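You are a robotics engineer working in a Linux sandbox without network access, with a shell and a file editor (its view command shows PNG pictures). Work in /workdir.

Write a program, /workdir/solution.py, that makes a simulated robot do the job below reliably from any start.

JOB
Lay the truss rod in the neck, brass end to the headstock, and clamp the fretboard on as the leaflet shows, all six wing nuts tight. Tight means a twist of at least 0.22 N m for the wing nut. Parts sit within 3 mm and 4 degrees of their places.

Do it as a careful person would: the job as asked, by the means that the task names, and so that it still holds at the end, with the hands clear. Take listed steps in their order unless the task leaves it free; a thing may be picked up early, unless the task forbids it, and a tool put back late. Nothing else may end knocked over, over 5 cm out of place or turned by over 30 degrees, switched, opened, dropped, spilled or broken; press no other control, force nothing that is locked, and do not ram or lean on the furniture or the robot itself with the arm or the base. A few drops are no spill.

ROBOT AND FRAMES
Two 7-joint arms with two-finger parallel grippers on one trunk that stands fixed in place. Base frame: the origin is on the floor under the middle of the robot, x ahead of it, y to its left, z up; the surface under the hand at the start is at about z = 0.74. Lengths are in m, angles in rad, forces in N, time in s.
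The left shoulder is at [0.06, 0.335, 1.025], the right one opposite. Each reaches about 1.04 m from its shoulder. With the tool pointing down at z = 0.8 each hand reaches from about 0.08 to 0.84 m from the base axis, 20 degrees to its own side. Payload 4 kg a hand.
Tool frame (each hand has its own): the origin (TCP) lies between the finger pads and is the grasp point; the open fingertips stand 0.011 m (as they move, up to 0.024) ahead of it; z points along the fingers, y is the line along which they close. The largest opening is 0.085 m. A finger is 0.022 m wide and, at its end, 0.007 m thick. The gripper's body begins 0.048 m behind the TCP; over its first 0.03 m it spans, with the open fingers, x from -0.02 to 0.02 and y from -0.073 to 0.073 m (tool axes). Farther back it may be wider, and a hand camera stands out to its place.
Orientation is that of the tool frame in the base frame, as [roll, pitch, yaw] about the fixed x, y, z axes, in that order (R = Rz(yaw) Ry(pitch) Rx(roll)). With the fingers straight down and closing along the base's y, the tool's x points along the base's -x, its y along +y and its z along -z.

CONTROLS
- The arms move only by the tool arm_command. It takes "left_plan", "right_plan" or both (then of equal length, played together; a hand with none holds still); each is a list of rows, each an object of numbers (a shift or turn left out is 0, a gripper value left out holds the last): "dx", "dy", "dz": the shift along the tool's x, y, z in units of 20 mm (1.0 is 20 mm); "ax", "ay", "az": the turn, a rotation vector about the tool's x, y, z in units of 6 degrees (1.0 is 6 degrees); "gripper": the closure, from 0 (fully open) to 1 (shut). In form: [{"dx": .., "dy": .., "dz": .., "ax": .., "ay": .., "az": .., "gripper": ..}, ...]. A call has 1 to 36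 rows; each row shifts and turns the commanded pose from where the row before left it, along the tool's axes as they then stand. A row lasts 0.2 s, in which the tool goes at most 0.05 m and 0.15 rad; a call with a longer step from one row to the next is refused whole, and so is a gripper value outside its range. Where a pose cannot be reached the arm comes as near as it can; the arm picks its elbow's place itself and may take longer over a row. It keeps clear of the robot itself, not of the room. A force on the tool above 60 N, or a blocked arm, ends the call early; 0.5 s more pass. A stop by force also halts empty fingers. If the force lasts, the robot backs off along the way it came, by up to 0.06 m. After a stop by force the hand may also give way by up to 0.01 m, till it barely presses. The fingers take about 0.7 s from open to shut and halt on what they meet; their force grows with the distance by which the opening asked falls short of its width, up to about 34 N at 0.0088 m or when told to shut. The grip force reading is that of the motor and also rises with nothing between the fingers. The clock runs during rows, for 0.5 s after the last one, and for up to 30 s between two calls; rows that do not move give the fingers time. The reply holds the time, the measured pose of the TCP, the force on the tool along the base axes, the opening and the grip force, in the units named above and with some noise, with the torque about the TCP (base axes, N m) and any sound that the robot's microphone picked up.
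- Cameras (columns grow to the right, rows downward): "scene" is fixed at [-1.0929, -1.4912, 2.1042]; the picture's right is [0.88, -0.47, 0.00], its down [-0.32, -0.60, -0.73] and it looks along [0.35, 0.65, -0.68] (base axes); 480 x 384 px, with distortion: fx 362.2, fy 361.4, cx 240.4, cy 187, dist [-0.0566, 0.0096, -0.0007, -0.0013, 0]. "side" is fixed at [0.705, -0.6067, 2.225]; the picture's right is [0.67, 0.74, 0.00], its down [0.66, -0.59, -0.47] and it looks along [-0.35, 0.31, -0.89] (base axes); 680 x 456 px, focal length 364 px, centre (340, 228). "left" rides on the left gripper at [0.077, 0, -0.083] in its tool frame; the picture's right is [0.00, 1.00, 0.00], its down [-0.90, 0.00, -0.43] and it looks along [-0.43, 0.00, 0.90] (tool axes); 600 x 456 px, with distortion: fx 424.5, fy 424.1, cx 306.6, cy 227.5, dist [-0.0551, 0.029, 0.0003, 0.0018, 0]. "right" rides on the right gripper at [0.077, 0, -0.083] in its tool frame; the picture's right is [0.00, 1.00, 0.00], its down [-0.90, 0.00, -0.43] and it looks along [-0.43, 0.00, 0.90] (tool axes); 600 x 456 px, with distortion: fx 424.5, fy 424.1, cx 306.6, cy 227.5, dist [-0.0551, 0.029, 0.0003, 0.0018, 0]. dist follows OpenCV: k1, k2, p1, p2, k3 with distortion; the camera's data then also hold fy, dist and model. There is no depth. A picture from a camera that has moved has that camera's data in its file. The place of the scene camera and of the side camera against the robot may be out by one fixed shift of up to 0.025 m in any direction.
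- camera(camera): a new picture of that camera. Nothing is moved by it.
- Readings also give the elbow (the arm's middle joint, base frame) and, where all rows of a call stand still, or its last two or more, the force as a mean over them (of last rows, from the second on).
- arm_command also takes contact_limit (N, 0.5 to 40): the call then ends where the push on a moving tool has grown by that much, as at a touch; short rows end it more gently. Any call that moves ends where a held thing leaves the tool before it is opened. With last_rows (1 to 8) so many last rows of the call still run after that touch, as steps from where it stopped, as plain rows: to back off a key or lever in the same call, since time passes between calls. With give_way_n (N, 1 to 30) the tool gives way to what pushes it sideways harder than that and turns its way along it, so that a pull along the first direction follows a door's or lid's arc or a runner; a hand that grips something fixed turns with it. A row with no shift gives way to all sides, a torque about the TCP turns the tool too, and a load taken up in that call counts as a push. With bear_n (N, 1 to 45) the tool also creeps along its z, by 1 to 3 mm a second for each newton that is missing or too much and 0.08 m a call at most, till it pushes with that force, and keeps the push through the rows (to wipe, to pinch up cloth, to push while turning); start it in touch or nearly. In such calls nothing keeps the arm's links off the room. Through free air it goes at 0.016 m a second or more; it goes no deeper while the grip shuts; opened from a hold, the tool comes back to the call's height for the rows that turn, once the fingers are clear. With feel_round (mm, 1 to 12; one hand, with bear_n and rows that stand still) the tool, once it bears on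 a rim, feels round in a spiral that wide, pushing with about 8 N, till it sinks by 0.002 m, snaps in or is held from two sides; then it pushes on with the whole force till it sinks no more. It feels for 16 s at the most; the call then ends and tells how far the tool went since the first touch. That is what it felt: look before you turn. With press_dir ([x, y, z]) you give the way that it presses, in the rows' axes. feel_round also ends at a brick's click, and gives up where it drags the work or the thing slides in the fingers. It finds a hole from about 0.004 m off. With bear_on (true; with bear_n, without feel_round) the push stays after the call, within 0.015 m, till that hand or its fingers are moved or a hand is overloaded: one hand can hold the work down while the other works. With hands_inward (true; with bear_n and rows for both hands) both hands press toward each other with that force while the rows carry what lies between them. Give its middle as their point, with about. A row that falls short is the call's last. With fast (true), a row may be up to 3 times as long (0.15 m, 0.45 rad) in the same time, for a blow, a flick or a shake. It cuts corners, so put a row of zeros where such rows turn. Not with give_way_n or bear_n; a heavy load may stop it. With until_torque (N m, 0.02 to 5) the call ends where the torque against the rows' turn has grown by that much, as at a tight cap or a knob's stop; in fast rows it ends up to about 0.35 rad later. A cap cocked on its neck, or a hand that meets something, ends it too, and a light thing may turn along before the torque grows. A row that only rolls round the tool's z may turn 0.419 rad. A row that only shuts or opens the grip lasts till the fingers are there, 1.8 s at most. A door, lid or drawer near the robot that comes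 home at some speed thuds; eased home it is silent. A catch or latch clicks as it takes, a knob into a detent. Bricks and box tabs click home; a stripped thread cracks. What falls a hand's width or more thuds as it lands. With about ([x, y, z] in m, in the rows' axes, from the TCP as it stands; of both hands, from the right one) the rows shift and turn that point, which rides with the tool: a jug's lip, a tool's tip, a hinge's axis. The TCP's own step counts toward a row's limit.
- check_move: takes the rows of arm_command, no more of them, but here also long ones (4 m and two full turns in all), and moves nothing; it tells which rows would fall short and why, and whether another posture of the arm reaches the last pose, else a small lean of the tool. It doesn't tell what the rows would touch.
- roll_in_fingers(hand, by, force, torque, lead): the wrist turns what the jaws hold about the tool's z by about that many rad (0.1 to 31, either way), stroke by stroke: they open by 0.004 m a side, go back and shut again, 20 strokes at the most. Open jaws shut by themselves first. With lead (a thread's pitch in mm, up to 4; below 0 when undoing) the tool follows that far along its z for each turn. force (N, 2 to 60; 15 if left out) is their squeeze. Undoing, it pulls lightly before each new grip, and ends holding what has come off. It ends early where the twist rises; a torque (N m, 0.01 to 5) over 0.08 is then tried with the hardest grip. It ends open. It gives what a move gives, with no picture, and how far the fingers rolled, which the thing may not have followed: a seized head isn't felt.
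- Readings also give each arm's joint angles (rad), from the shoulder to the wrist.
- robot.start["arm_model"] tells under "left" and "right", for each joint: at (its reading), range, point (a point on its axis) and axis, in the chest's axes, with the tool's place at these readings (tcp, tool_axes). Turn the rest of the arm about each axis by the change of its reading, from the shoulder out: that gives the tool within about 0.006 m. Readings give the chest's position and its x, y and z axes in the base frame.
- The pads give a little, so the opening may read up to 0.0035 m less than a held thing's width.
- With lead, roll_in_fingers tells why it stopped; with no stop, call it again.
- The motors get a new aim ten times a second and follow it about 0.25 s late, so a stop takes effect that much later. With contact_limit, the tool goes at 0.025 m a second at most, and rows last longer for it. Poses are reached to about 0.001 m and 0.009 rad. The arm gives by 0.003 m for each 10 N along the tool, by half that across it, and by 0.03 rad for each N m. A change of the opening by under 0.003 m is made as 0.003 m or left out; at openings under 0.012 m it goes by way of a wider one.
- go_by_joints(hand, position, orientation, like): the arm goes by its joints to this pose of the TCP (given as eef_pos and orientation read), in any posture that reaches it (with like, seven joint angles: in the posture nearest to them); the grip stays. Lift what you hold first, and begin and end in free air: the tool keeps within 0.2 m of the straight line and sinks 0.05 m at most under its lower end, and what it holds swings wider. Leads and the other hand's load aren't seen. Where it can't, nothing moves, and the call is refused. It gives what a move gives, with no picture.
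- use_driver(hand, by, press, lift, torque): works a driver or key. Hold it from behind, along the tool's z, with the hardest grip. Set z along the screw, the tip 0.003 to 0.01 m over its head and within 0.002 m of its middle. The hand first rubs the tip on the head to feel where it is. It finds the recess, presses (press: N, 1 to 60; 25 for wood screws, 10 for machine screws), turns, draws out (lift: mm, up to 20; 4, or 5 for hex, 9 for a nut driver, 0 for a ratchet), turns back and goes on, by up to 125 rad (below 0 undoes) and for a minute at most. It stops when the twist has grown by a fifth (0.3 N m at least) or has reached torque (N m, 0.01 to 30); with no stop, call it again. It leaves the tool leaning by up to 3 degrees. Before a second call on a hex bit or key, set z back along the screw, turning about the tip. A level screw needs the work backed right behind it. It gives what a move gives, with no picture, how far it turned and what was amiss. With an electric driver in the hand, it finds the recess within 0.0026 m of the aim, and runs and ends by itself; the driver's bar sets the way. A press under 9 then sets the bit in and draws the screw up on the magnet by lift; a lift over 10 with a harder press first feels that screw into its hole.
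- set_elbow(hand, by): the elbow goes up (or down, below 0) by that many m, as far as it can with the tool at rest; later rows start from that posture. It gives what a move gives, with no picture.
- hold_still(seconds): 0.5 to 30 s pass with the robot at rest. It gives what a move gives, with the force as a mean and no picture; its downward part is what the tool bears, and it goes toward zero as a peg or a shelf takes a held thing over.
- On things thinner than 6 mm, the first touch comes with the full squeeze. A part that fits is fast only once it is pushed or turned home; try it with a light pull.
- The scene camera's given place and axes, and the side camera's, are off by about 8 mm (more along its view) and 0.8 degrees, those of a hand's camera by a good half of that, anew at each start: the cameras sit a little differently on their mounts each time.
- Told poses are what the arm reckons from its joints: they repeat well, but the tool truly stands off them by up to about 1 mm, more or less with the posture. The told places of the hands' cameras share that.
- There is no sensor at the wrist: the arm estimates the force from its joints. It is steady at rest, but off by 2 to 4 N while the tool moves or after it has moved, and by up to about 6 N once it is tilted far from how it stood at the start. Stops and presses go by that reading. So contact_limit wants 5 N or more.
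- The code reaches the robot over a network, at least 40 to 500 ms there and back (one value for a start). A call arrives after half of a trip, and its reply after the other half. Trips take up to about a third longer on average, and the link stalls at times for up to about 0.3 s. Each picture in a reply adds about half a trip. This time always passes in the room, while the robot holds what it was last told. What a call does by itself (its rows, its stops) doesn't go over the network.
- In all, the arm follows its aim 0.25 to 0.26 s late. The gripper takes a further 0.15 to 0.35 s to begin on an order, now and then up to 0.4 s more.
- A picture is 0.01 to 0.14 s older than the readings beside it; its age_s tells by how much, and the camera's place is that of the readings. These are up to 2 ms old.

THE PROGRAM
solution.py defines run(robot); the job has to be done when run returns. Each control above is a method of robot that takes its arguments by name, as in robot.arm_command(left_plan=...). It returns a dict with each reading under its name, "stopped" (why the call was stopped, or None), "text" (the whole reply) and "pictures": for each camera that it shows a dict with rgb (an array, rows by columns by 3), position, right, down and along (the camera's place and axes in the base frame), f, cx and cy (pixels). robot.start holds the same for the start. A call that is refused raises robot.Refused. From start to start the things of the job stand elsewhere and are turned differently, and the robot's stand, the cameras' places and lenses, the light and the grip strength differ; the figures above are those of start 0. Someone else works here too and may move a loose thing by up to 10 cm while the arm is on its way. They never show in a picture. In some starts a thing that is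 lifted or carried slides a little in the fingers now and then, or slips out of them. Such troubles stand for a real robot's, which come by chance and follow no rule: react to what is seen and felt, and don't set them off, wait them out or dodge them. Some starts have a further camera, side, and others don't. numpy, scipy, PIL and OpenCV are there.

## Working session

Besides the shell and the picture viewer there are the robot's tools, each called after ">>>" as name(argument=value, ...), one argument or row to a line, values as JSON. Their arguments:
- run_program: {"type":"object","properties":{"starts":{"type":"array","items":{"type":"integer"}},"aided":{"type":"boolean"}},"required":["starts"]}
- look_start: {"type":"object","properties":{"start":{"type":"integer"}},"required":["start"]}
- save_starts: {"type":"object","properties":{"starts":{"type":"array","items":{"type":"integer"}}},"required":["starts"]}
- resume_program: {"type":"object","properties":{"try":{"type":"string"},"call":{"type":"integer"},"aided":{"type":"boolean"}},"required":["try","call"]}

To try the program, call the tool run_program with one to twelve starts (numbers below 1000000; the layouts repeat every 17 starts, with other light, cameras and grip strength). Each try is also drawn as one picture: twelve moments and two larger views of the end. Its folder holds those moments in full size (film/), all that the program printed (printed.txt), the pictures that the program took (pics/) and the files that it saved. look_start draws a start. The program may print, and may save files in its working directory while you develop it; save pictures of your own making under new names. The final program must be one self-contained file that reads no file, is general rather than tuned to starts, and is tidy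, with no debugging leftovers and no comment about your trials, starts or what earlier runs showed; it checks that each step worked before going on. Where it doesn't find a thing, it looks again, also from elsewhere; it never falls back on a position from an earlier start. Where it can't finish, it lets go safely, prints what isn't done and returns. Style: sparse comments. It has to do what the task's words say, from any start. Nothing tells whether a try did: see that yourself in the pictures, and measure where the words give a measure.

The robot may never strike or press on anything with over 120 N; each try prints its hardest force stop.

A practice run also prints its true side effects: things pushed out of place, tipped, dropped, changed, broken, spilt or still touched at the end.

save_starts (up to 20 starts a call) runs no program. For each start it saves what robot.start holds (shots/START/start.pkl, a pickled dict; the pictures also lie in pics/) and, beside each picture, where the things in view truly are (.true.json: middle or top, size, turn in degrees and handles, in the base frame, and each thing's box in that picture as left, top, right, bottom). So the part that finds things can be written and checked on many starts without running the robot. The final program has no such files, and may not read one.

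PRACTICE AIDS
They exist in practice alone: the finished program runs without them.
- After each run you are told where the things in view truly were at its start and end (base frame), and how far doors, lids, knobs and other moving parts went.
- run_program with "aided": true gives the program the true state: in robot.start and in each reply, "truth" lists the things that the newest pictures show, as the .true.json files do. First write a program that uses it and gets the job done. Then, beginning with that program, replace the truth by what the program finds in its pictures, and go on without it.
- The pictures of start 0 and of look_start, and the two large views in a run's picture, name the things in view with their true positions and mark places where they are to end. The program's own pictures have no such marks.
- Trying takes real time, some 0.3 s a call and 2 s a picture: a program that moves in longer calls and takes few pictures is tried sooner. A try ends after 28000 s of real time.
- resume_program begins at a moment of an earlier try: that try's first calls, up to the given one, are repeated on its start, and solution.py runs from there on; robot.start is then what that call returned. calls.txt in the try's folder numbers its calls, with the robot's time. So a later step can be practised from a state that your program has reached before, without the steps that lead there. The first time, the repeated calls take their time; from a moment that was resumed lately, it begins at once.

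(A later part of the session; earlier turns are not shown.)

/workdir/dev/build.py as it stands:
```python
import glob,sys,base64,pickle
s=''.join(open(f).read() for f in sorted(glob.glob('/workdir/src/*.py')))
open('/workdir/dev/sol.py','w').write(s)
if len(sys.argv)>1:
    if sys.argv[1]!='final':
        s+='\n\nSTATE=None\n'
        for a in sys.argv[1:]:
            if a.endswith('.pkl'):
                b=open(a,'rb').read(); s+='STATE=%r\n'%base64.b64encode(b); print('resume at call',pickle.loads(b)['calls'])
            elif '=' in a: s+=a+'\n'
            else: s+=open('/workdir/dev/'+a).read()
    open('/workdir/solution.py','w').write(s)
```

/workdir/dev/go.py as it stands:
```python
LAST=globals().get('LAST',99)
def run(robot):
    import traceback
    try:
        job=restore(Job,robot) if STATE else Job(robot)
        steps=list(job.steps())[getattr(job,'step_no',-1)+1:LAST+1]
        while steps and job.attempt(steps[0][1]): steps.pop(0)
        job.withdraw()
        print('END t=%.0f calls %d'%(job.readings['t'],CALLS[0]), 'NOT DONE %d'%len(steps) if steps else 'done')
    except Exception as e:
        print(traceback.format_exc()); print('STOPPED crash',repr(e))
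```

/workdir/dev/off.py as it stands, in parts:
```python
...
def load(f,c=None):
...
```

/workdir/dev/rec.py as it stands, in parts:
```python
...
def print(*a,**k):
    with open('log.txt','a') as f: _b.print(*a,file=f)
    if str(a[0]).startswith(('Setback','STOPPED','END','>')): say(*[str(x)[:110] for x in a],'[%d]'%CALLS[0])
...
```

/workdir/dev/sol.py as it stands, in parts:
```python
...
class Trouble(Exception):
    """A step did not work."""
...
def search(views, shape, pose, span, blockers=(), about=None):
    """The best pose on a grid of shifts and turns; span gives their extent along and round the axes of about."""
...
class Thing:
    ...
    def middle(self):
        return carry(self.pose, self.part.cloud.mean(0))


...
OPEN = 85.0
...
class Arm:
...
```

>>> resume_program(
  try="050_start45",
  call=764,
)

```text
start 45: the program ran to its end; ended at 1747 s after 4 calls; force stops 0; side effects: none; picture: runs/051_start45/film.png
truly, at the start (base frame, m): blue truss rod middle [0.758, 0.321, 0.745], turned -92.0 degrees; slotted rosewood fretboard middle [0.691, 0.347, 0.76], turned -87.0 degrees; long maple caul middle [0.68, -0.139, 0.752], turned -90.0 degrees; brass locating pin middle [0.579, -0.247, 0.766], turned -85.0 degrees; brass locating pin middle [0.584, -0.303, 0.766], turned -85.0 degrees; red clamp bar middle [0.751, 0.024, 0.746], turned -8.0 degrees; red clamp bar middle [0.747, -0.162, 0.746], turned -9.0 degrees; red clamp bar middle [0.745, -0.344, 0.746], turned -1.0 degrees; wing nut middle [0.906, -0.16, 0.748], turned -153.0 degrees; wing nut middle [0.486, -0.253, 0.757], turned -19.0 degrees; wing nut middle [0.377, -0.428, 0.748], turned 42.0 degrees; wing nut middle [0.656, -0.434, 0.748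], turned 124.0 degrees; wing nut middle [0.908, -0.348, 0.748], turned -79.0 degrees; wing nut middle [0.592, -0.202, 0.757], turned 160.0 degrees; neck clamping jig middle [0.557, 0.19, 0.79], turned -90.0 degrees; wing nut board middle [0.534, -0.28, 0.75], turned -85.0 degrees
truly, at the end (base frame, m): blue truss rod middle [0.556, 0.114, 0.783], turned -90.0 degrees; slotted rosewood fretboard middle [0.556, 0.104, 0.791], turned -90.0 degrees; long maple caul middle [0.556, 0.104, 0.806], turned -90.0 degrees; red clamp bar middle [0.557, -0.045, 0.824], turned -90.0 degrees; red clamp bar middle [0.556, 0.105, 0.824], turned -91.0 degrees; red clamp bar middle [0.558, 0.255, 0.824], turned -90.0 degrees; wing nut middle [0.509, -0.045, 0.841], turned -81.0 degrees; short tone bar middle [0.432, -0.608, 0.747], turned 2.0 degrees; long tone bar middle [0.442, -0.652, 0.747], turned -1.0 degrees; short brace middle [0.567, -0.564, 0.745], turned 0.0 degrees; red-marked cross brace middle [0.497, -0.698, 0.747], turned 0.0 degrees; wing nut board middle [0.534, -0.28, 0.75], turned -85.0 degrees; hardware board middle [0.562, 0.835, 0.75], turned -90.0 degrees; fretboard rest middle [0.691, 0.347, 0.748], turned -87.0 degrees
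END t=1747 calls 768 done [768]
```

```bash
cd /workdir; python3 dev/build.py LAST=14 rec.py runs/050_start45/ck_13.pkl go.py
```

```text
resume at call 764
```

>>> resume_program(
  try="050_start45",
  call=764,
)

```text
start 45: the program ran to its end; ended at 2122 s after 153 calls; force stops 0; side effects: none; picture: runs/052_start45/film.png
truly, at the start (base frame, m): blue truss rod middle [0.758, 0.321, 0.745], turned -92.0 degrees; slotted rosewood fretboard middle [0.691, 0.347, 0.76], turned -87.0 degrees; long maple caul middle [0.68, -0.139, 0.752], turned -90.0 degrees; brass locating pin middle [0.579, -0.247, 0.766], turned -85.0 degrees; brass locating pin middle [0.584, -0.303, 0.766], turned -85.0 degrees; red clamp bar middle [0.751, 0.024, 0.746], turned -8.0 degrees; red clamp bar middle [0.747, -0.162, 0.746], turned -9.0 degrees; red clamp bar middle [0.745, -0.344, 0.746], turned -1.0 degrees; wing nut middle [0.906, -0.16, 0.748], turned -153.0 degrees; wing nut middle [0.486, -0.253, 0.757], turned -19.0 degrees; wing nut middle [0.377, -0.428, 0.748], turned 42.0 degrees; wing nut middle [0.656, -0.434, 0.748], turned 124.0 degrees; wing nut middle [0.908, -0.348, 0.748], turned -79.0 degrees; wing nut middle [0.592, -0.202, 0.757], turned 160.0 degrees; neck clamping jig middle [0.557, 0.19, 0.79], turned -90.0 degrees; wing nut board middle [0.534, -0.28, 0.75], turned -85.0 degrees
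truly, at the end (base frame, m): slotted rosewood fretboard middle [0.556, 0.104, 0.791], turned -90.0 degrees; long maple caul middle [0.556, 0.104, 0.806], turned -90.0 degrees; brass locating pin middle [0.568, 0.3, 0.792], turned -37.0 degrees; red clamp bar middle [0.556, 0.105, 0.824], turned -91.0 degrees; red clamp bar middle [0.557, 0.255, 0.824], turned -91.0 degrees; wing nut middle [0.604, 0.255, 0.841], turned -168.0 degrees; wing nut middle [0.603, 0.105, 0.841], turned -137.0 degrees; wing nut middle [0.51, 0.255, 0.841], turned -125.0 degrees; short tone bar middle [0.432, -0.608, 0.747], turned 2.0 degrees; long tone bar middle [0.442, -0.652, 0.747], turned -1.0 degrees; short brace middle [0.567, -0.564, 0.745], turned 0.0 degrees; red-marked cross brace middle [0.497, -0.698, 0.747], turned 0.0 degrees; wing nut board middle [0.534, -0.28, 0.75], turned -85.0 degrees; hardware board middle [0.562, 0.835, 0.75], turned -90.0 degrees; fretboard rest middle [0.691, 0.347, 0.748], turned -87.0 degrees
Setback: no loose wing nut is to be seen. [765]
> push wing nut True from [ 828. -130.  748.] to [ 791. -140.  748.] [804]
> push wing nut True from [ 795. -135.  748.] to [ 813. -168.  748.] [817]
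> push wing nut True from [ 815. -172.  747.] to [ 782. -191.  747.] [828]
END t=2122 calls 917 done [917]
```

```bash
cd /workdir; cut -c1-200 runs/052_start45/log.txt; ls runs/052_start45/v*.pkl | sed 's/.*\/v//;s/.pkl//' | tr '\n' ' '
```

```text
## step 13 run_down call 765 t=1739
Setback: no loose wing nut is to be seen.
   [793] stock boar(538,-280,745) nut(825,-135,751)
> push wing nut True from [ 828. -130.  748.] to [ 791. -140.  748.]
   [806] unwound right [ 0.35  1.41  1.2   1.03 -2.09  1.56  0.98] -> [-0.02  0.15  0.    1.9  -0.07  0.26  0.08] at [ 633. -335. 1090.]
> push wing nut True from [ 795. -135.  748.] to [ 813. -168.  748.]
> push wing nut True from [ 815. -172.  747.] to [ 782. -191.  747.]
   [834] locate wing nut True share 0.88 at [ 794. -202.  748.] moved 15.6
  [834] take wing nut [ 791.19 -194.59  751.84] yaw 19.5 tilt 119.3 right: width 39 ROUGH open 51 lean 20 twist -1.2 stretch 707 cost 3.1 -> goal tilt 90 lean 49 twist -2.3
     got width 38.8
  [854] take wing nut [394.89  10.78 748.35] yaw -1.5 tilt 90.0 right: width 38 open 50 lean 54 twist 1.3 stretch 345 cost 2.8 -> goal tilt 0 lean 36 twist 0.7
     grazed after 2.2 F [0.5 1.3 1.3]
     got width 38.1
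  [877] take wing nut [397.14   1.4  740.02] yaw -150.4 tilt 0.0 left: width 17 open 29 lean 0 twist -1.3 stretch 477 cost 0.6 -> goal tilt 0 lean 0 twist -0.1
     got width 16.8
   [886] in hand, 1 views: share 0.87 slid 1.5 [-0.5 -0.3 -0.6 -0.   1.6  0. ]
END t=2122 calls 917 done
0770 0773 0776 0779 0784 0787 0790 0793 0796 0799 0809 0812 0820 0823 0831 0834 0837 0851 0854 0859 0874 0877 0880 0886 
```

```bash
cd /workdir; python3 - <<'E'
import glob,re
for f in sorted(glob.glob('runs/0*/log.txt')):
    if int(f[5:8])<36: continue
    L=open(f).read().split('\n'); last=None
    for i,l in enumerate(L):
        m=re.search(r'\[(\d+)\] take (.*?) \[.*width (\d+)',l)
        if m: last=m
        m=re.search(r'\[(\d+)\] stopped: stopped in row (\d+).*left the tool',l)
        if m and last: print(f[5:16],last[2],last[3],'call +%d row %s'%(int(m[1])-int(last[1]),m[2]), 'got' if any('got width' in x for x in L[i-3:i]) else '', [x[:60] for x in L[i:i+4] if 'SOUND' in x])
E
```

```text
037_start20 truss rod 6 call +5 row 5  []
037_start22 wing nut 38 call +6 row 3 got []
037_start24 wing nut 38 call +7 row 14 got []
037_start29 fretboard 50 call +5 row 5  []
042_start19 wing nut 38 call +8 row 5 got []
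042_start20 clamp bar 25 call +6 row 5  []
042_start20 clamp bar 25 call +8 row 1 got []
042_start20 wing nut 39 call +8 row 7 got []
042_start26 wing nut 39 call +8 row 1 got []
042_start26 wing nut 39 call +9 row 5 got []
042_start29 truss rod 6 call +8 row 13 got [">  SOUND ['heard: thud']"]
042_start29 wing nut 39 call +6 row 5  []
043_start20 wing nut 38 call +8 row 5 got []
043_start20 wing nut 38 call +8 row 12 got []
043_start26 wing nut 37 call +5 row 2  []
043_start31 wing nut 39 call +8 row 18 got []
043_start33 wing nut 18 call +8 row 13 got [">  SOUND ['heard: thud']"]
043_start33 wing nut 17 call +32 row 12 got []
043_start34 wing nut 39 call +8 row 9 got []
043_start34 wing nut 38 call +7 row 2 got []
044_start26 wing nut 38 call +10 row 7 got []
044_start34 wing nut 38 call +10 row 1 got []
044_start34 wing nut 39 call +9 row 4 got []
044_start35 pin 5 call +6 row 5  []
044_start35 wing nut 38 call +7 row 1  []
044_start36 wing nut 38 call +10 row 13 got []
044_start36 wing nut 39 call +6 row 5  []
044_start36 wing nut 38 call +8 row 5 got []
044_start36 wing nut 17 call +8 row 5 got []
044_start36 wing nut 38 call +8 row 5 got []
044_start39 clamp bar 25 call +6 row 5  []
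044_start39 wing nut 39 call +8 row 5  []
044_start39 wing nut 39 call +8 row 8 got []
044_start42 wing nut 38 call +11 row 4 got []
044_start42 wing nut 18 call +8 row 10 got [">  SOUND ['heard: thud']"]
044_start42 wing nut 17 call +6 row 5 got []
044_start42 wing nut 38 call +8 row 11 got []
046_start35 wing nut 38 call +11 row 15 got []
046_start35 wing nut 38 call +9 row 5 got []
050_start51 pin 5 call +6 row 5  []
050_start51 wing nut 38 call +9 row 5 got []
050_start53 clamp bar 25 call +20 row 10  []
```

```bash
cd /workdir; cat > dev/x5.py <<'E'
# recovery test: let parts fall at a random point of their carry
_play3=Arm.play; RNG=[None]; TODO=[]
def _drop(self,poses,opening=None,**o):
    if RNG[0] is None:
        RNG[0]=np.random.default_rng(SEED+int(self.cell.robot.start['pictures']['left']['rgb'].sum())%100000)
        TODO.extend(RNG[0].permutation(DROPS)[:COUNT]); print('> will drop',list(map(str,TODO)))
    if self.load and self.load.part.name in TODO and len(poses)>7 and not o:
        name=self.load.part.name; TODO.remove(name)
        k=RNG[0].integers(1,len(poses)+1); _play3(self,poses[:k])
        print('> dropping %s at %d/%d %s'%(name,k,len(poses),self.load.middle.round()))
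        self.load=None; _play3(self,[self.aim]*2,min(self.opening+8,OPEN))
        raise Trouble(f'the {name} slipped out of the fingers')
    return _play3(self,poses,opening,**o)
Arm.play=_drop
E
python3 dev/build.py LAST=8 SEED=1 COUNT=2 "DROPS=['truss rod','pin','pin','fretboard','caul','clamp bar']" rec.py x5.py go.py
```

```text
(no output)
```

>>> run_program(
  starts=[0,1,2,3,4,5,6,7,8,9,10,11],
)

```text
start 0: the program ran to its end; ended at 763 s after 423 calls; force stops 0; side effects: none; picture: runs/053_start0/film.png
truly, at the start (base frame, m): blue truss rod middle [0.773, 0.376, 0.745], turned -89.0 degrees; slotted rosewood fretboard middle [0.697, 0.354, 0.76], turned -86.0 degrees; long maple caul middle [0.689, -0.137, 0.752], turned -92.0 degrees; brass locating pin middle [0.604, -0.231, 0.766], turned -88.0 degrees; brass locating pin middle [0.606, -0.287, 0.766], turned -88.0 degrees; red clamp bar middle [0.758, 0.031, 0.746], turned -8.0 degrees; red clamp bar middle [0.759, -0.156, 0.746], turned 0.0 degrees; red clamp bar middle [0.879, -0.212, 0.746], turned 5.0 degrees; wing nut middle [0.433, -0.005, 0.748], turned -54.0 degrees; wing nut middle [0.694, -0.403, 0.748], turned 45.0 degrees; wing nut middle [0.761, -0.27, 0.748], turned 4.0 degrees; wing nut middle [0.545, -0.194, 0.757], turned -39.0 degrees; wing nut middle [0.774, -0.331, 0.748], turned 120.0 degrees; wing nut board middle [0.557, -0.261, 0.75], turned -88.0 degrees; neck clamping jig middle [0.557, 0.19, 0.79], turned -90.0 degrees; short brace middle [0.567, -0.564, 0.745], turned 0.0 degrees
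truly, at the end (base frame, m): blue truss rod middle [0.557, 0.114, 0.783], turned -90.0 degrees; slotted rosewood fretboard middle [0.557, 0.104, 0.791], turned -90.0 degrees; long maple caul middle [0.557, 0.105, 0.806], turned -90.0 degrees; red clamp bar middle [0.557, -0.044, 0.824], turned -90.0 degrees; red clamp bar middle [0.557, 0.106, 0.824], turned -90.0 degrees; red clamp bar middle [0.558, 0.256, 0.824], turned -90.0 degrees; wing nut middle [0.433, -0.005, 0.748], turned -54.0 degrees; wing nut middle [0.694, -0.403, 0.748], turned 45.0 degrees; wing nut middle [0.761, -0.27, 0.748], turned 4.0 degrees; wing nut middle [0.32, -0.107, 0.748], turned -87.0 degrees; wing nut middle [0.774, -0.331, 0.748], turned 120.0 degrees; short tone bar middle [0.432, -0.608, 0.747], turned 2.0 degrees; long tone bar middle [0.442, -0.652, 0.747], turned -1.0 degrees; short brace middle [0.567, -0.564, 0.745], turned 0.0 degrees; red-marked cross brace middle [0.497, -0.698, 0.747], turned 0.0 degrees; hardware board middle [0.562, 0.835, 0.75], turned -90.0 degrees
> will drop ['fretboard', 'clamp bar'] [1]
> dropping fretboard at 9/28 [674. 310. 892.] [157]
>  SOUND ['heard: thud'] [158]
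Setback: the fretboard slipped out of the fingers. [158]
Setback: the caul slipped out of the fingers. [237]
> dropping clamp bar at 15/25 [651.  -9. 883.] [307]
Setback: the clamp bar slipped out of the fingers. [308]
END t=763 calls 423 done [423]

start 1: the program ran to its end; ended at 776 s after 397 calls; force stops 0; side effects: none; picture: runs/053_start1/film.png
truly, at the start (base frame, m): blue truss rod middle [0.75, 0.329, 0.745], turned -89.0 degrees; slotted rosewood fretboard middle [0.679, 0.37, 0.76], turned -89.0 degrees; long maple caul middle [0.682, -0.139, 0.752], turned -91.0 degrees; brass locating pin middle [0.58, -0.224, 0.766], turned -86.0 degrees; brass locating pin middle [0.584, -0.28, 0.766], turned -86.0 degrees; red clamp bar middle [0.757, 0.01, 0.746], turned 0.0 degrees; red clamp bar middle [0.773, -0.173, 0.746], turned 179.0 degrees; red clamp bar middle [0.781, -0.378, 0.746], turned 164.0 degrees; wing nut middle [0.587, -0.412, 0.748], turned -131.0 degrees; wing nut middle [0.387, -0.269, 0.748], turned 166.0 degrees; wing nut middle [0.38, -0.386, 0.748], turned -76.0 degrees; wing nut middle [0.516, -0.24, 0.757], turned 133.0 degrees; wing nut middle [0.747, -0.063, 0.75], turned 80.0 degrees; wing nut middle [0.919, -0.142, 0.748], turned -78.0 degrees; neck clamping jig middle [0.557, 0.19, 0.79], turned -90.0 degrees; wing nut board middle [0.534, -0.256, 0.75], turned -86.0 degrees
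truly, at the end (base frame, m): blue truss rod middle [0.557, 0.114, 0.783], turned -90.0 degrees; slotted rosewood fretboard middle [0.557, 0.106, 0.791], turned -90.0 degrees; long maple caul middle [0.71, -0.062, 0.752], turned -91.0 degrees; brass locating pin middle [0.569, 0.301, 0.792], turned -58.0 degrees; red clamp bar middle [0.757, 0.01, 0.746], turned 0.0 degrees; red clamp bar middle [0.773, -0.173, 0.746], turned 179.0 degrees; red clamp bar middle [0.781, -0.378, 0.746], turned 164.0 degrees; wing nut middle [0.587, -0.412, 0.748], turned -131.0 degrees; wing nut middle [0.387, -0.269, 0.748], turned 166.0 degrees; wing nut middle [0.38, -0.386, 0.748], turned -76.0 degrees; wing nut middle [0.514, -0.238, 0.757], turned 133.0 degrees; wing nut middle [0.763, -0.063, 0.749], turned 113.0 degrees; wing nut middle [0.919, -0.142, 0.748], turned -78.0 degrees; short tone bar middle [0.432, -0.608, 0.747], turned 2.0 degrees; long tone bar middle [0.442, -0.652, 0.747], turned -1.0 degrees; short brace middle [0.567, -0.564, 0.745], turned 0.0 degrees
> will drop ['clamp bar', 'caul'] [1]
> dropping caul at 12/27 [641. -59. 892.] [190]
>  SOUND ['heard: thud'] [191]
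Setback: the caul slipped out of the fingers. [191]
Setback: the caul is not where it was. [227]
Setback: the caul is not where it was. [249]
Setback: the caul is not where it was. [283]
Setback: the caul is not where it was. [305]
Setback: the caul is not where it was. [339]
Setback: the caul is not where it was. [361]
Setback: the caul is not where it was. [395]
END t=776 calls 397 NOT DONE 4 [397]

start 2: the program ran to its end; ended at 914 s after 377 calls; force stops 0; side effects: none; picture: runs/053_start2/film.png
truly, at the start (base frame, m): blue truss rod middle [0.767, 0.288, 0.745], turned -88.0 degrees; slotted rosewood fretboard middle [0.69, 0.287, 0.76], turned -95.0 degrees; long maple caul middle [0.674, -0.21, 0.752], turned -92.0 degrees; brass locating pin middle [0.6, -0.292, 0.766], turned -90.0 degrees; brass locating pin middle [0.6, -0.348, 0.766], turned -90.0 degrees; red clamp bar middle [0.748, -0.031, 0.746], turned 7.0 degrees; red clamp bar middle [0.9, -0.296, 0.746], turned -169.0 degrees; red clamp bar middle [0.817, -0.347, 0.746], turned -26.0 degrees; wing nut middle [0.502, -0.462, 0.748], turned 50.0 degrees; wing nut middle [0.753, -0.461, 0.748], turned 152.0 degrees; wing nut middle [0.743, -0.194, 0.748], turned 116.0 degrees; wing nut middle [0.666, -0.502, 0.748], turned -155.0 degrees; short brace middle [0.567, -0.614, 0.745], turned 0.0 degrees; wing nut board middle [0.552, -0.32, 0.75], turned -90.0 degrees; neck clamping jig middle [0.557, 0.14, 0.79], turned -90.0 degrees; short brace middle [0.587, -0.658, 0.745], turned 3.0 degrees
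truly, at the end (base frame, m): blue truss rod middle [0.557, 0.064, 0.783], turned -90.0 degrees; slotted rosewood fretboard middle [0.576, 0.113, 0.803], turned -91.0 degrees; long maple caul middle [0.674, -0.21, 0.752], turned -92.0 degrees; brass locating pin middle [0.545, -0.14, 0.792], turned -75.0 degrees; red clamp bar middle [0.748, -0.031, 0.746], turned 7.0 degrees; red clamp bar middle [0.9, -0.296, 0.746], turned -169.0 degrees; red clamp bar middle [0.817, -0.347, 0.746], turned -26.0 degrees; wing nut middle [0.502, -0.462, 0.748], turned 50.0 degrees; wing nut middle [0.416, -0.381, 0.748], turned 71.0 degrees; wing nut middle [0.753, -0.461, 0.748], turned 152.0 degrees; wing nut middle [0.743, -0.194, 0.748], turned 116.0 degrees; wing nut middle [0.369, -0.216, 0.748], turned -84.0 degrees; wing nut middle [0.666, -0.502, 0.748], turned -155.0 degrees; short tone bar middle [0.432, -0.658, 0.747], turned 2.0 degrees; long tone bar middle [0.442, -0.702, 0.747], turned -1.0 degrees; short brace middle [0.567, -0.614, 0.745], turned 0.0 degrees
> will drop ['fretboard', 'caul'] [1]
> dropping fretboard at 17/27 [589. 109. 892.] [170]
Setback: the fretboard slipped out of the fingers. [171]
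Setback: the fretboard is not where it was. [207]
Setback: the fretboard is not where it was. [229]
Setback: the fretboard is not where it was. [263]
Setback: the fretboard is not where it was. [285]
Setback: the fretboard is not where it was. [319]
Setback: the fretboard is not where it was. [341]
Setback: the fretboard is not where it was. [375]
END t=914 calls 377 NOT DONE 5 [377]

start 3: the program ran to its end; ended at 391 s after 258 calls; force stops 0; side effects: none; picture: runs/053_start3/film.png
truly, at the start (base frame, m): blue truss rod middle [0.753, 0.327, 0.745], turned -90.0 degrees; slotted rosewood fretboard middle [0.679, 0.334, 0.76], turned -88.0 degrees; long maple caul middle [0.667, -0.153, 0.752], turned -91.0 degrees; brass locating pin middle [0.563, -0.274, 0.766], turned -82.0 degrees; brass locating pin middle [0.571, -0.329, 0.766], turned -82.0 degrees; red clamp bar middle [0.756, 0.029, 0.746], turned 0.0 degrees; red clamp bar middle [0.727, -0.183, 0.746], turned -4.0 degrees; red clamp bar middle [0.818, -0.298, 0.746], turned 138.0 degrees; wing nut middle [0.389, -0.119, 0.748], turned -82.0 degrees; wing nut middle [0.501, -0.237, 0.757], turned -87.0 degrees; wing nut middle [0.514, -0.364, 0.757], turned 114.0 degrees; wing nut middle [0.787, -0.19, 0.748], turned 105.0 degrees; wing nut board middle [0.52, -0.308, 0.75], turned -82.0 degrees; short brace middle [0.567, -0.564, 0.745], turned 0.0 degrees; neck clamping jig middle [0.557, 0.19, 0.79], turned -90.0 degrees; short brace middle [0.587, -0.608, 0.745], turned 3.0 degrees
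truly, at the end (base frame, m): blue truss rod middle [0.728, 0.275, 0.745], turned -89.0 degrees; slotted rosewood fretboard middle [0.409, 0.217, 0.743], turned -81.0 degrees; long maple caul middle [0.667, -0.153, 0.752], turned -91.0 degrees; red clamp bar middle [0.258, -0.008, 0.746], turned 9.0 degrees; red clamp bar middle [0.727, -0.183, 0.746], turned -4.0 degrees; red clamp bar middle [0.818, -0.298, 0.746], turned 138.0 degrees; wing nut middle [0.38, -0.385, 0.748], turned 40.0 degrees; wing nut middle [0.514, -0.365, 0.757], turned 115.0 degrees; short tone bar middle [0.432, -0.608, 0.747], turned 2.0 degrees; long tone bar middle [0.442, -0.652, 0.747], turned -1.0 degrees; red-marked cross brace middle [0.497, -0.698, 0.747], turned 0.0 degrees; black speed knob middle [0.429, 0.811, 0.747], turned -90.0 degrees; wing nut board middle [0.519, -0.312, 0.75], turned -80.0 degrees; black speed knob middle [0.367, 0.823, 0.747], turned -90.0 degrees; hardware board middle [0.562, 0.835, 0.75], turned -90.0 degrees; black speed knob middle [0.429, 0.873, 0.747], turned -90.0 degrees
> will drop ['truss rod', 'clamp bar'] [1]
> dropping truss rod at 11/29 [707. 278. 884.] [66]
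>  SOUND ['heard: thud'] [67]
Setback: the truss rod slipped out of the fingers. [67]
> dropping clamp bar at 16/22 [412.   2. 883.] [114]
>  SOUND ['heard: thud'] [115]
Setback: the clamp bar slipped out of the fingers. [115]
> push truss rod False from [729. 275. 744.] to [729. 275. 744.] [139]
Setback: the truss rod can't be taken where it lies. [139]
Setback: the left hand was stopped on its way: the arm fell short. [181]
Setback: the fretboard slipped out of the fingers. [185]
> push truss rod False from [729. 276. 744.] to [729. 276. 744.] [206]
Setback: the truss rod can't be taken where it lies. [206]
> push truss rod False from [728. 276. 744.] to [728. 276. 744.] [237]
Setback: the truss rod can't be taken where it lies. [237]
> push truss rod False from [729. 275. 744.] to [729. 275. 744.] [256]
Setback: the truss rod can't be taken where it lies. [256]
END t=390 calls 258 NOT DONE 8 [258]

start 4: the program ran to its end; ended at 846 s after 434 calls; force stops 0; side effects: none; picture: runs/053_start4/film.png
truly, at the start (base frame, m): blue truss rod middle [0.746, 0.335, 0.745], turned -92.0 degrees; slotted rosewood fretboard middle [0.679, 0.375, 0.76], turned -91.0 degrees; long maple caul middle [0.674, -0.137, 0.752], turned -89.0 degrees; brass locating pin middle [0.6, -0.242, 0.766], turned -90.0 degrees; brass locating pin middle [0.6, -0.298, 0.766], turned -90.0 degrees; red clamp bar middle [0.757, 0.033, 0.746], turned -178.0 degrees; red clamp bar middle [0.892, -0.2, 0.746], turned -130.0 degrees; red clamp bar middle [0.889, -0.343, 0.746], turned -117.0 degrees; wing nut middle [0.598, -0.445, 0.748], turned -92.0 degrees; wing nut middle [0.532, -0.235, 0.757], turned 3.0 degrees; wing nut middle [0.398, -0.244, 0.748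], turned -75.0 degrees; wing nut middle [0.464, -0.416, 0.748], turned 0.0 degrees; wing nut middle [0.738, -0.12, 0.748], turned 106.0 degrees; wing nut middle [0.759, -0.193, 0.748], turned 56.0 degrees; neck clamping jig middle [0.557, 0.19, 0.79], turned -90.0 degrees; wing nut board middle [0.552, -0.27, 0.75], turned -90.0 degrees
truly, at the end (base frame, m): slotted rosewood fretboard middle [0.557, 0.105, 0.791], turned -90.0 degrees; long maple caul middle [0.558, 0.106, 0.806], turned -90.0 degrees; red clamp bar middle [0.557, -0.045, 0.824], turned -90.0 degrees; red clamp bar middle [0.557, 0.105, 0.824], turned -90.0 degrees; red clamp bar middle [0.558, 0.256, 0.824], turned -90.0 degrees; wing nut middle [0.598, -0.445, 0.748], turned -92.0 degrees; wing nut middle [0.398, -0.244, 0.748], turned -75.0 degrees; wing nut middle [0.464, -0.416, 0.748], turned 0.0 degrees; short tone bar middle [0.432, -0.608, 0.747], turned 2.0 degrees; long tone bar middle [0.442, -0.652, 0.747], turned -1.0 degrees; red-marked cross brace middle [0.497, -0.698, 0.747], turned 0.0 degrees; short brace middle [0.607, -0.652, 0.745], turned -2.0 degrees; black speed knob middle [0.429, 0.811, 0.747], turned -90.0 degrees; black speed knob middle [0.367, 0.823, 0.747], turned -90.0 degrees; hardware board middle [0.562, 0.835, 0.75], turned -90.0 degrees; black speed knob middle [0.429, 0.873, 0.747], turned -90.0 degrees
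> will drop ['clamp bar', 'caul'] [1]
> dropping caul at 6/27 [ 673. -138.  880.] [193]
>  SOUND ['heard: thud'] [194]
Setback: the caul slipped out of the fingers. [194]
> dropping clamp bar at 23/24 [557. -44. 882.] [279]
Setback: the clamp bar slipped out of the fingers. [280]
Setback: the clamp bar is not where it was. [302]
Setback: the clamp bar slipped out of the fingers. [392]
END t=846 calls 434 done [434]

start 5: the program ran to its end; ended at 671 s after 365 calls; force stops 0; side effects: none; picture: runs/053_start5/film.png
truly, at the start (base frame, m): blue truss rod middle [0.772, 0.327, 0.745], turned -90.0 degrees; slotted rosewood fretboard middle [0.685, 0.388, 0.76], turned -90.0 degrees; long maple caul middle [0.684, -0.15, 0.752], turned -90.0 degrees; brass locating pin middle [0.591, -0.225, 0.766], turned -89.0 degrees; brass locating pin middle [0.592, -0.281, 0.766], turned -89.0 degrees; red clamp bar middle [0.741, 0.006, 0.746], turned -3.0 degrees; red clamp bar middle [0.813, -0.14, 0.746], turned 91.0 degrees; red clamp bar middle [0.888, -0.305, 0.746], turned 143.0 degrees; wing nut middle [0.396, -0.246, 0.748], turned -1.0 degrees; wing nut middle [0.387, -0.072, 0.748], turned 78.0 degrees; wing nut middle [0.337, -0.133, 0.748], turned -15.0 degrees; wing nut middle [0.764, -0.22, 0.748], turned -138.0 degrees; wing nut middle [0.569, -0.417, 0.748], turned -123.0 degrees; wing nut middle [0.75, -0.298, 0.748], turned -122.0 degrees; neck clamping jig middle [0.557, 0.19, 0.79], turned -90.0 degrees; wing nut board middle [0.544, -0.254, 0.75], turned -89.0 degrees
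truly, at the end (base frame, m): blue truss rod middle [0.557, 0.114, 0.783], turned -90.0 degrees; slotted rosewood fretboard middle [0.557, 0.106, 0.791], turned -90.0 degrees; long maple caul middle [0.557, 0.107, 0.806], turned -90.0 degrees; red clamp bar middle [0.558, -0.045, 0.824], turned -90.0 degrees; red clamp bar middle [0.558, 0.105, 0.824], turned 90.0 degrees; red clamp bar middle [0.557, 0.254, 0.824], turned 90.0 degrees; wing nut middle [0.396, -0.246, 0.748], turned -1.0 degrees; wing nut middle [0.387, -0.072, 0.748], turned 78.0 degrees; wing nut middle [0.337, -0.133, 0.748], turned -15.0 degrees; wing nut middle [0.569, -0.417, 0.748], turned -123.0 degrees; short tone bar middle [0.432, -0.608, 0.747], turned 2.0 degrees; long tone bar middle [0.442, -0.652, 0.747], turned -1.0 degrees; short brace middle [0.567, -0.564, 0.745], turned 0.0 degrees; red-marked cross brace middle [0.497, -0.698, 0.747], turned 0.0 degrees; black speed knob middle [0.429, 0.811, 0.747], turned -90.0 degrees; knurled thumb bolt middle [0.617, 0.775, 0.762], turned -90.0 degrees
> will drop ['fretboard', 'truss rod'] [1]
> dropping truss rod at 9/29 [742. 306. 883.] [66]
>  SOUND ['heard: thud'] [67]
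Setback: the truss rod slipped out of the fingers. [67]
> dropping fretboard at 3/29 [685. 384. 848.] [194]
Setback: the fretboard slipped out of the fingers. [195]
END t=671 calls 365 done [365]

start 6: the program ran to its end; ended at 702 s after 443 calls; force stops 0; side effects: none; picture: runs/053_start6/film.png
truly, at the start (base frame, m): blue truss rod middle [0.76, 0.308, 0.745], turned -93.0 degrees; slotted rosewood fretboard middle [0.683, 0.377, 0.76], turned -87.0 degrees; long maple caul middle [0.67, -0.136, 0.752], turned -90.0 degrees; brass locating pin middle [0.596, -0.236, 0.766], turned -88.0 degrees; brass locating pin middle [0.599, -0.292, 0.766], turned -88.0 degrees; red clamp bar middle [0.754, 0.013, 0.746], turned 8.0 degrees; red clamp bar middle [0.738, -0.172, 0.746], turned -6.0 degrees; red clamp bar middle [0.839, -0.245, 0.746], turned -168.0 degrees; wing nut middle [0.388, -0.08, 0.748], turned -91.0 degrees; wing nut middle [0.776, -0.285, 0.748], turned 43.0 degrees; wing nut middle [0.568, -0.398, 0.748], turned 3.0 degrees; wing nut middle [0.498, -0.395, 0.748], turned 9.0 degrees; wing nut middle [0.355, -0.154, 0.748], turned 99.0 degrees; wing nut middle [0.345, -0.22, 0.748], turned 32.0 degrees; wing nut board middle [0.549, -0.266, 0.75], turned -88.0 degrees; neck clamping jig middle [0.557, 0.19, 0.79], turned -90.0 degrees
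truly, at the end (base frame, m): blue truss rod middle [0.557, 0.114, 0.783], turned -90.0 degrees; slotted rosewood fretboard middle [0.557, 0.106, 0.791], turned -90.0 degrees; long maple caul middle [0.665, -0.108, 0.752], turned -89.0 degrees; brass locating pin middle [0.569, 0.3, 0.792], turned -7.0 degrees; red clamp bar middle [0.754, 0.013, 0.746], turned 8.0 degrees; red clamp bar middle [0.738, -0.172, 0.746], turned -6.0 degrees; red clamp bar middle [0.839, -0.245, 0.746], turned -168.0 degrees; wing nut middle [0.388, -0.08, 0.748], turned -91.0 degrees; wing nut middle [0.776, -0.285, 0.748], turned 43.0 degrees; wing nut middle [0.568, -0.398, 0.748], turned 3.0 degrees; wing nut middle [0.498, -0.395, 0.748], turned 9.0 degrees; wing nut middle [0.355, -0.154, 0.748], turned 99.0 degrees; wing nut middle [0.345, -0.22, 0.748], turned 32.0 degrees; short tone bar middle [0.432, -0.608, 0.747], turned 2.0 degrees; long tone bar middle [0.442, -0.652, 0.747], turned -1.0 degrees; short brace middle [0.567, -0.564, 0.745], turned 0.0 degrees
> will drop ['truss rod', 'caul'] [1]
> dropping truss rod at 8/28 [752. 301. 883.] [66]
>  SOUND ['heard: thud'] [67]
Setback: the truss rod slipped out of the fingers. [67]
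> dropping caul at 9/27 [ 658. -109.  888.] [269]
>  SOUND ['heard: thud'] [270]
Setback: the caul slipped out of the fingers. [270]
> push caul False from [ 665. -108.  751.] to [ 665. -108.  751.] [291]
Setback: the caul can't be taken where it lies. [291]
> push caul False from [ 665. -108.  751.] to [ 665. -108.  751.] [322]
Setback: the caul can't be taken where it lies. [322]
> push caul False from [ 666. -108.  751.] to [ 666. -108.  751.] [341]
Setback: the caul can't be taken where it lies. [341]
> push caul False from [ 665. -108.  750.] to [ 665. -108.  750.] [372]
Setback: the caul can't be taken where it lies. [372]
> push caul False from [ 665. -109.  751.] to [ 665. -109.  751.] [391]
Setback: the caul can't be taken where it lies. [391]
> push caul False from [ 665. -108.  750.] to [ 665. -108.  750.] [422]
Setback: the caul can't be taken where it lies. [422]
> push caul False from [ 666. -109.  751.] to [ 666. -109.  751.] [441]
Setback: the caul can't be taken where it lies. [441]
END t=702 calls 443 NOT DONE 4 [443]

start 7: the program ran to its end; ended at 560 s after 274 calls; force stops 0; side effects: none; picture: runs/053_start7/film.png
truly, at the start (base frame, m): blue truss rod middle [0.74, 0.205, 0.745], turned -91.0 degrees; slotted rosewood fretboard middle [0.681, 0.29, 0.76], turned -90.0 degrees; long maple caul middle [0.686, -0.235, 0.752], turned -88.0 degrees; brass locating pin middle [0.6, -0.342, 0.766], turned -90.0 degrees; brass locating pin middle [0.6, -0.398, 0.766], turned -90.0 degrees; red clamp bar middle [0.754, -0.118, 0.746], turned -3.0 degrees; red clamp bar middle [0.839, -0.243, 0.746], turned -89.0 degrees; red clamp bar middle [0.503, -0.522, 0.746], turned -88.0 degrees; wing nut middle [0.309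, -0.333, 0.748], turned 27.0 degrees; wing nut middle [0.399, -0.083, 0.748], turned 151.0 degrees; wing nut middle [0.674, -0.524, 0.748], turned -59.0 degrees; wing nut middle [0.783, -0.369, 0.748], turned 70.0 degrees; wing nut middle [0.791, -0.303, 0.748], turned 160.0 degrees; wing nut middle [0.91, -0.29, 0.748], turned -156.0 degrees; neck clamping jig middle [0.557, 0.09, 0.79], turned -90.0 degrees; wing nut board middle [0.552, -0.37, 0.75], turned -90.0 degrees
truly, at the end (base frame, m): blue truss rod middle [0.557, 0.015, 0.783], turned -90.0 degrees; slotted rosewood fretboard middle [0.681, 0.29, 0.76], turned -90.0 degrees; long maple caul middle [0.686, -0.235, 0.752], turned -88.0 degrees; red clamp bar middle [0.754, -0.118, 0.746], turned -3.0 degrees; red clamp bar middle [0.839, -0.243, 0.746], turned -89.0 degrees; red clamp bar middle [0.503, -0.522, 0.746], turned -88.0 degrees; wing nut middle [0.309, -0.333, 0.748], turned 27.0 degrees; wing nut middle [0.674, -0.524, 0.748], turned -59.0 degrees; wing nut middle [0.783, -0.369, 0.748], turned 70.0 degrees; wing nut middle [0.791, -0.303, 0.748], turned 160.0 degrees; wing nut middle [0.91, -0.29, 0.748], turned -156.0 degrees; short tone bar middle [0.432, -0.708, 0.747], turned 2.0 degrees; short brace middle [0.567, -0.664, 0.745], turned 0.0 degrees; long tone bar middle [0.442, -0.752, 0.747], turned -1.0 degrees; short brace middle [0.587, -0.708, 0.745], turned 3.0 degrees; hardware board middle [0.562, 0.735, 0.75], turned -90.0 degrees
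> will drop ['pin', 'truss rod'] [1]
> dropping truss rod at 25/27 [557.  15. 829.] [66]
Setback: the truss rod slipped out of the fingers. [67]
Setback: the jaws closed to 0 mm on the truss rod. [110]
> push truss rod False from [558.  19. 785.] to [558.  19. 785.] [131]
Setback: the truss rod can't be taken where it lies. [131]
> push truss rod False from [558.  19. 785.] to [558.  19. 785.] [162]
Setback: the truss rod can't be taken where it lies. [162]
> push truss rod False from [557.  16. 784.] to [557.  16. 784.] [181]
Setback: the truss rod can't be taken where it lies. [181]
> push truss rod False from [558.  16. 784.] to [558.  16. 784.] [212]
Setback: the truss rod can't be taken where it lies. [212]
Setback: the truss rod has moved. [234]
Setback: the truss rod has moved. [270]
END t=560 calls 274 NOT DONE 8 [274]

start 8: the program ran to its end; ended at 919 s after 422 calls; force stops 0; side effects: none; picture: runs/053_start8/film.png
truly, at the start (base frame, m): blue truss rod middle [0.749, 0.447, 0.745], turned -92.0 degrees; slotted rosewood fretboard middle [0.678, 0.454, 0.76], turned -89.0 degrees; long maple caul middle [0.676, -0.084, 0.752], turned -87.0 degrees; brass locating pin middle [0.592, -0.127, 0.766], turned -88.0 degrees; brass locating pin middle [0.594, -0.182, 0.766], turned -88.0 degrees; red clamp bar middle [0.752, 0.149, 0.746], turned 8.0 degrees; red clamp bar middle [0.878, -0.162, 0.746], turned 103.0 degrees; red clamp bar middle [0.9, -0.238, 0.746], turned 103.0 degrees; wing nut middle [0.809, -0.071, 0.748], turned 148.0 degrees; wing nut middle [0.308, -0.003, 0.748], turned -99.0 degrees; wing nut middle [0.358, 0.126, 0.748], turned -31.0 degrees; wing nut middle [0.47, -0.25, 0.748], turned 13.0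 degrees; wing nut middle [0.6, -0.3, 0.748], turned -133.0 degrees; wing nut middle [0.75, -0.221, 0.748], turned 65.0 degrees; neck clamping jig middle [0.557, 0.29, 0.79], turned -90.0 degrees; wing nut board middle [0.545, -0.156, 0.75], turned -88.0 degrees
truly, at the end (base frame, m): blue truss rod middle [0.557, 0.214, 0.783], turned -90.0 degrees; slotted rosewood fretboard middle [0.557, 0.205, 0.791], turned -90.0 degrees; long maple caul middle [0.682, 0.042, 0.752], turned -83.0 degrees; brass locating pin middle [0.545, 0.01, 0.792], turned -75.0 degrees; brass locating pin middle [0.569, 0.4, 0.792], turned -45.0 degrees; red clamp bar middle [0.752, 0.149, 0.746], turned 8.0 degrees; red clamp bar middle [0.878, -0.162, 0.746], turned 103.0 degrees; red clamp bar middle [0.9, -0.238, 0.746], turned 103.0 degrees; wing nut middle [0.809, -0.071, 0.748], turned 148.0 degrees; wing nut middle [0.308, -0.003, 0.748], turned -99.0 degrees; wing nut middle [0.358, 0.126, 0.748], turned -31.0 degrees; wing nut middle [0.47, -0.25, 0.748], turned 13.0 degrees; wing nut middle [0.6, -0.3, 0.748], turned -133.0 degrees; wing nut middle [0.75, -0.221, 0.748], turned 65.0 degrees; long tone bar middle [0.442, -0.552, 0.747], turned -1.0 degrees; short tone bar middle [0.432, -0.508, 0.747], turned 2.0 degrees
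> will drop ['caul', 'pin'] [1]
> dropping pin at 8/13 [545.  10. 800.] [113]
Setback: the pin slipped out of the fingers. [114]
> dropping caul at 14/29 [627.  33. 886.] [213]
Setback: the caul slipped out of the fingers. [214]
Setback: the caul is not where it was. [252]
Setback: the caul is not where it was. [274]
Setback: the caul is not where it was. [308]
Setback: the caul is not where it was. [330]
Setback: the caul is not where it was. [364]
Setback: the caul is not where it was. [386]
Setback: the caul is not where it was. [420]
END t=919 calls 422 NOT DONE 4 [422]

start 9: the program ran to its end; ended at 577 s after 324 calls; force stops 0; side effects: none; picture: runs/053_start9/film.png
truly, at the start (base frame, m): blue truss rod middle [0.752, 0.134, 0.745], turned -88.0 degrees; slotted rosewood fretboard middle [0.683, 0.141, 0.76], turned -92.0 degrees; long maple caul middle [0.685, -0.334, 0.752], turned -90.0 degrees; brass locating pin middle [0.6, -0.442, 0.766], turned -90.0 degrees; brass locating pin middle [0.6, -0.498, 0.766], turned -90.0 degrees; red clamp bar middle [0.751, -0.197, 0.746], turned 1.0 degrees; red clamp bar middle [0.769, -0.392, 0.746], turned 9.0 degrees; red clamp bar middle [0.918, -0.472, 0.746], turned 164.0 degrees; wing nut middle [0.722, -0.615, 0.748], turned 27.0 degrees; wing nut middle [0.487, -0.375, 0.75], turned -177.0 degrees; wing nut middle [0.571, -0.481, 0.757], turned -62.0 degrees; wing nut middle [0.557, -0.596, 0.748], turned 17.0 degrees; wing nut middle [0.851, -0.572, 0.748], turned 87.0 degrees; wing nut middle [0.445, -0.602, 0.748], turned 69.0 degrees; neck clamping jig middle [0.557, -0.01, 0.79], turned -90.0 degrees; wing nut board middle [0.552, -0.47, 0.75], turned -90.0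 degrees
truly, at the end (base frame, m): blue truss rod middle [0.557, -0.086, 0.783], turned -90.0 degrees; slotted rosewood fretboard middle [0.557, -0.095, 0.791], turned -90.0 degrees; long maple caul middle [0.557, -0.096, 0.806], turned -90.0 degrees; red clamp bar middle [0.557, -0.245, 0.824], turned -90.0 degrees; red clamp bar middle [0.557, -0.095, 0.824], turned 90.0 degrees; red clamp bar middle [0.558, 0.055, 0.824], turned 90.0 degrees; wing nut middle [0.487, -0.375, 0.75], turned -177.0 degrees; wing nut middle [0.571, -0.482, 0.757], turned -62.0 degrees; wing nut middle [0.445, -0.602, 0.748], turned 69.0 degrees; wing nut board middle [0.552, -0.47, 0.75], turned -90.0 degrees; hardware board middle [0.562, 0.635, 0.75], turned -90.0 degrees; short tone bar middle [0.432, -0.808, 0.747], turned 2.0 degrees; long tone bar middle [0.442, -0.852, 0.747], turned -1.0 degrees; short brace middle [0.587, -0.808, 0.745], turned 3.0 degrees; red-marked cross brace middle [0.497, -0.898, 0.747], turned 0.0 degrees
> will drop ['caul', 'pin'] [1]
> dropping pin at 2/13 [ 545. -290.  802.] [109]
Setback: the pin slipped out of the fingers. [110]
> dropping caul at 26/27 [557. -95. 837.] [185]
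Setback: the caul slipped out of the fingers. [186]
END t=576 calls 324 done [324]

start 10: the program ran to its end; ended at 728 s after 384 calls; force stops 0; side effects: none; picture: runs/053_start10/film.png
truly, at the start (base frame, m): blue truss rod middle [0.761, 0.236, 0.745], turned -89.0 degrees; slotted rosewood fretboard middle [0.69, 0.275, 0.76], turned -86.0 degrees; long maple caul middle [0.668, -0.257, 0.752], turned -91.0 degrees; brass locating pin middle [0.582, -0.336, 0.766], turned -87.0 degrees; brass locating pin middle [0.584, -0.392, 0.766], turned -87.0 degrees; red clamp bar middle [0.754, -0.082, 0.746], turned -3.0 degrees; red clamp bar middle [0.919, -0.335, 0.746], turned -35.0 degrees; red clamp bar middle [0.548, -0.504, 0.746], turned 78.0 degrees; wing nut middle [0.409, -0.048, 0.748], turned -178.0 degrees; wing nut middle [0.327, -0.165, 0.748], turned 129.0 degrees; wing nut middle [0.363, -0.305, 0.748], turned 60.0 degrees; wing nut middle [0.797, -0.289, 0.748], turned -64.0 degrees; wing nut middle [0.738, -0.237, 0.748], turned 134.0 degrees; wing nut middle [0.734, -0.329, 0.748], turned -72.0 degrees; neck clamping jig middle [0.557, 0.09, 0.79], turned -90.0 degrees; wing nut board middle [0.535, -0.367, 0.75], turned -87.0 degrees
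truly, at the end (base frame, m): blue truss rod middle [0.557, 0.014, 0.783], turned -90.0 degrees; slotted rosewood fretboard middle [0.654, 0.212, 0.757], turned -86.0 degrees; long maple caul middle [0.337, 0.026, 0.752], turned -120.0 degrees; brass locating pin middle [0.545, -0.19, 0.792], turned -76.0 degrees; brass locating pin middle [0.569, 0.201, 0.792], turned -30.0 degrees; red clamp bar middle [0.754, -0.082, 0.746], turned -3.0 degrees; red clamp bar middle [0.919, -0.335, 0.746], turned -35.0 degrees; red clamp bar middle [0.548, -0.504, 0.746], turned 78.0 degrees; wing nut middle [0.409, -0.048, 0.748], turned -178.0 degrees; wing nut middle [0.327, -0.165, 0.748], turned 129.0 degrees; wing nut middle [0.363, -0.305, 0.748], turned 60.0 degrees; wing nut middle [0.797, -0.289, 0.748], turned -64.0 degrees; wing nut middle [0.738, -0.237, 0.748], turned 134.0 degrees; wing nut middle [0.734, -0.329, 0.748], turned -72.0 degrees; black speed knob middle [0.429, 0.711, 0.747], turned -90.0 degrees; short tone bar middle [0.432, -0.708, 0.747], turned 2.0 degrees
> will drop ['pin', 'fretboard'] [1]
> dropping pin at 1/13 [ 544. -190.  803.] [107]
Setback: the pin slipped out of the fingers. [108]
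> dropping fretboard at 10/28 [659. 208. 891.] [151]
Setback: the fretboard slipped out of the fingers. [152]
Setback: the fretboard is not where it was. [188]
> push fretboard False from [653. 207. 757.] to [653. 207. 757.] [236]
Setback: the fretboard can't be taken where it lies. [236]
> push fretboard False from [653. 207. 757.] to [653. 207. 757.] [270]
Setback: the fretboard can't be taken where it lies. [270]
> push fretboard False from [653. 207. 757.] to [653. 207. 757.] [292]
Setback: the fretboard can't be taken where it lies. [292]
> push fretboard False from [652. 207. 757.] to [652. 207. 757.] [326]
Setback: the fretboard can't be taken where it lies. [326]
> push fretboard False from [653. 207. 758.] to [653. 207. 758.] [348]
Setback: the fretboard can't be taken where it lies. [348]
> push fretboard False from [653. 207. 757.] to [653. 207. 757.] [382]
Setback: the fretboard can't be taken where it lies. [382]
END t=728 calls 384 NOT DONE 5 [384]

start 11: the program ran to its end; ended at 903 s after 490 calls; force stops 0; side effects: none; picture: runs/053_start11/film.png
truly, at the start (base frame, m): blue truss rod middle [0.758, 0.321, 0.745], turned -92.0 degrees; slotted rosewood fretboard middle [0.691, 0.347, 0.76], turned -87.0 degrees; long maple caul middle [0.68, -0.139, 0.752], turned -90.0 degrees; brass locating pin middle [0.579, -0.247, 0.766], turned -85.0 degrees; brass locating pin middle [0.584, -0.303, 0.766], turned -85.0 degrees; red clamp bar middle [0.751, 0.024, 0.746], turned -8.0 degrees; red clamp bar middle [0.747, -0.162, 0.746], turned -9.0 degrees; red clamp bar middle [0.745, -0.344, 0.746], turned -1.0 degrees; wing nut middle [0.906, -0.16, 0.748], turned -153.0 degrees; wing nut middle [0.486, -0.253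, 0.757], turned -19.0 degrees; wing nut middle [0.377, -0.428, 0.748], turned 42.0 degrees; wing nut middle [0.656, -0.434, 0.748], turned 124.0 degrees; wing nut middle [0.908, -0.348, 0.748], turned -79.0 degrees; wing nut middle [0.592, -0.202, 0.757], turned 160.0 degrees; wing nut board middle [0.534, -0.28, 0.75], turned -85.0 degrees; neck clamping jig middle [0.557, 0.19, 0.79], turned -90.0 degrees
truly, at the end (base frame, m): blue truss rod middle [0.557, 0.114, 0.783], turned -90.0 degrees; slotted rosewood fretboard middle [0.557, 0.106, 0.791], turned -90.0 degrees; long maple caul middle [0.557, 0.105, 0.806], turned -90.0 degrees; red clamp bar middle [0.558, -0.044, 0.824], turned 90.0 degrees; red clamp bar middle [0.558, 0.256, 0.824], turned -90.0 degrees; red clamp bar middle [0.558, 0.106, 0.824], turned -90.0 degrees; wing nut middle [0.906, -0.16, 0.748], turned -153.0 degrees; wing nut middle [0.489, -0.254, 0.757], turned -19.0 degrees; wing nut middle [0.377, -0.428, 0.748], turned 42.0 degrees; wing nut middle [0.656, -0.434, 0.748], turned 124.0 degrees; wing nut middle [0.908, -0.348, 0.748], turned -79.0 degrees; wing nut middle [0.595, -0.202, 0.757], turned 160.0 degrees; short tone bar middle [0.432, -0.608, 0.747], turned 2.0 degrees; long tone bar middle [0.442, -0.652, 0.747], turned -1.0 degrees; short brace middle [0.567, -0.564, 0.745], turned 0.0 degrees; red-marked cross brace middle [0.497, -0.698, 0.747], turned 0.0 degrees
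> will drop ['pin', 'fretboard'] [1]
> dropping pin at 4/13 [545. -89. 800.] [114]
Setback: the pin slipped out of the fingers. [115]
Setback: the pin slipped out of the fingers. [133]
Setback: the pin is not where it was. [172]
> dropping fretboard at 2/27 [690. 343. 831.] [230]
Setback: the fretboard slipped out of the fingers. [231]
Setback: the fretboard slipped out of the fingers. [272]
Setback: the clamp bar is not where it was. [361]
Setback: the clamp bar slipped out of the fingers. [423]
END t=902 calls 490 done [490]
```

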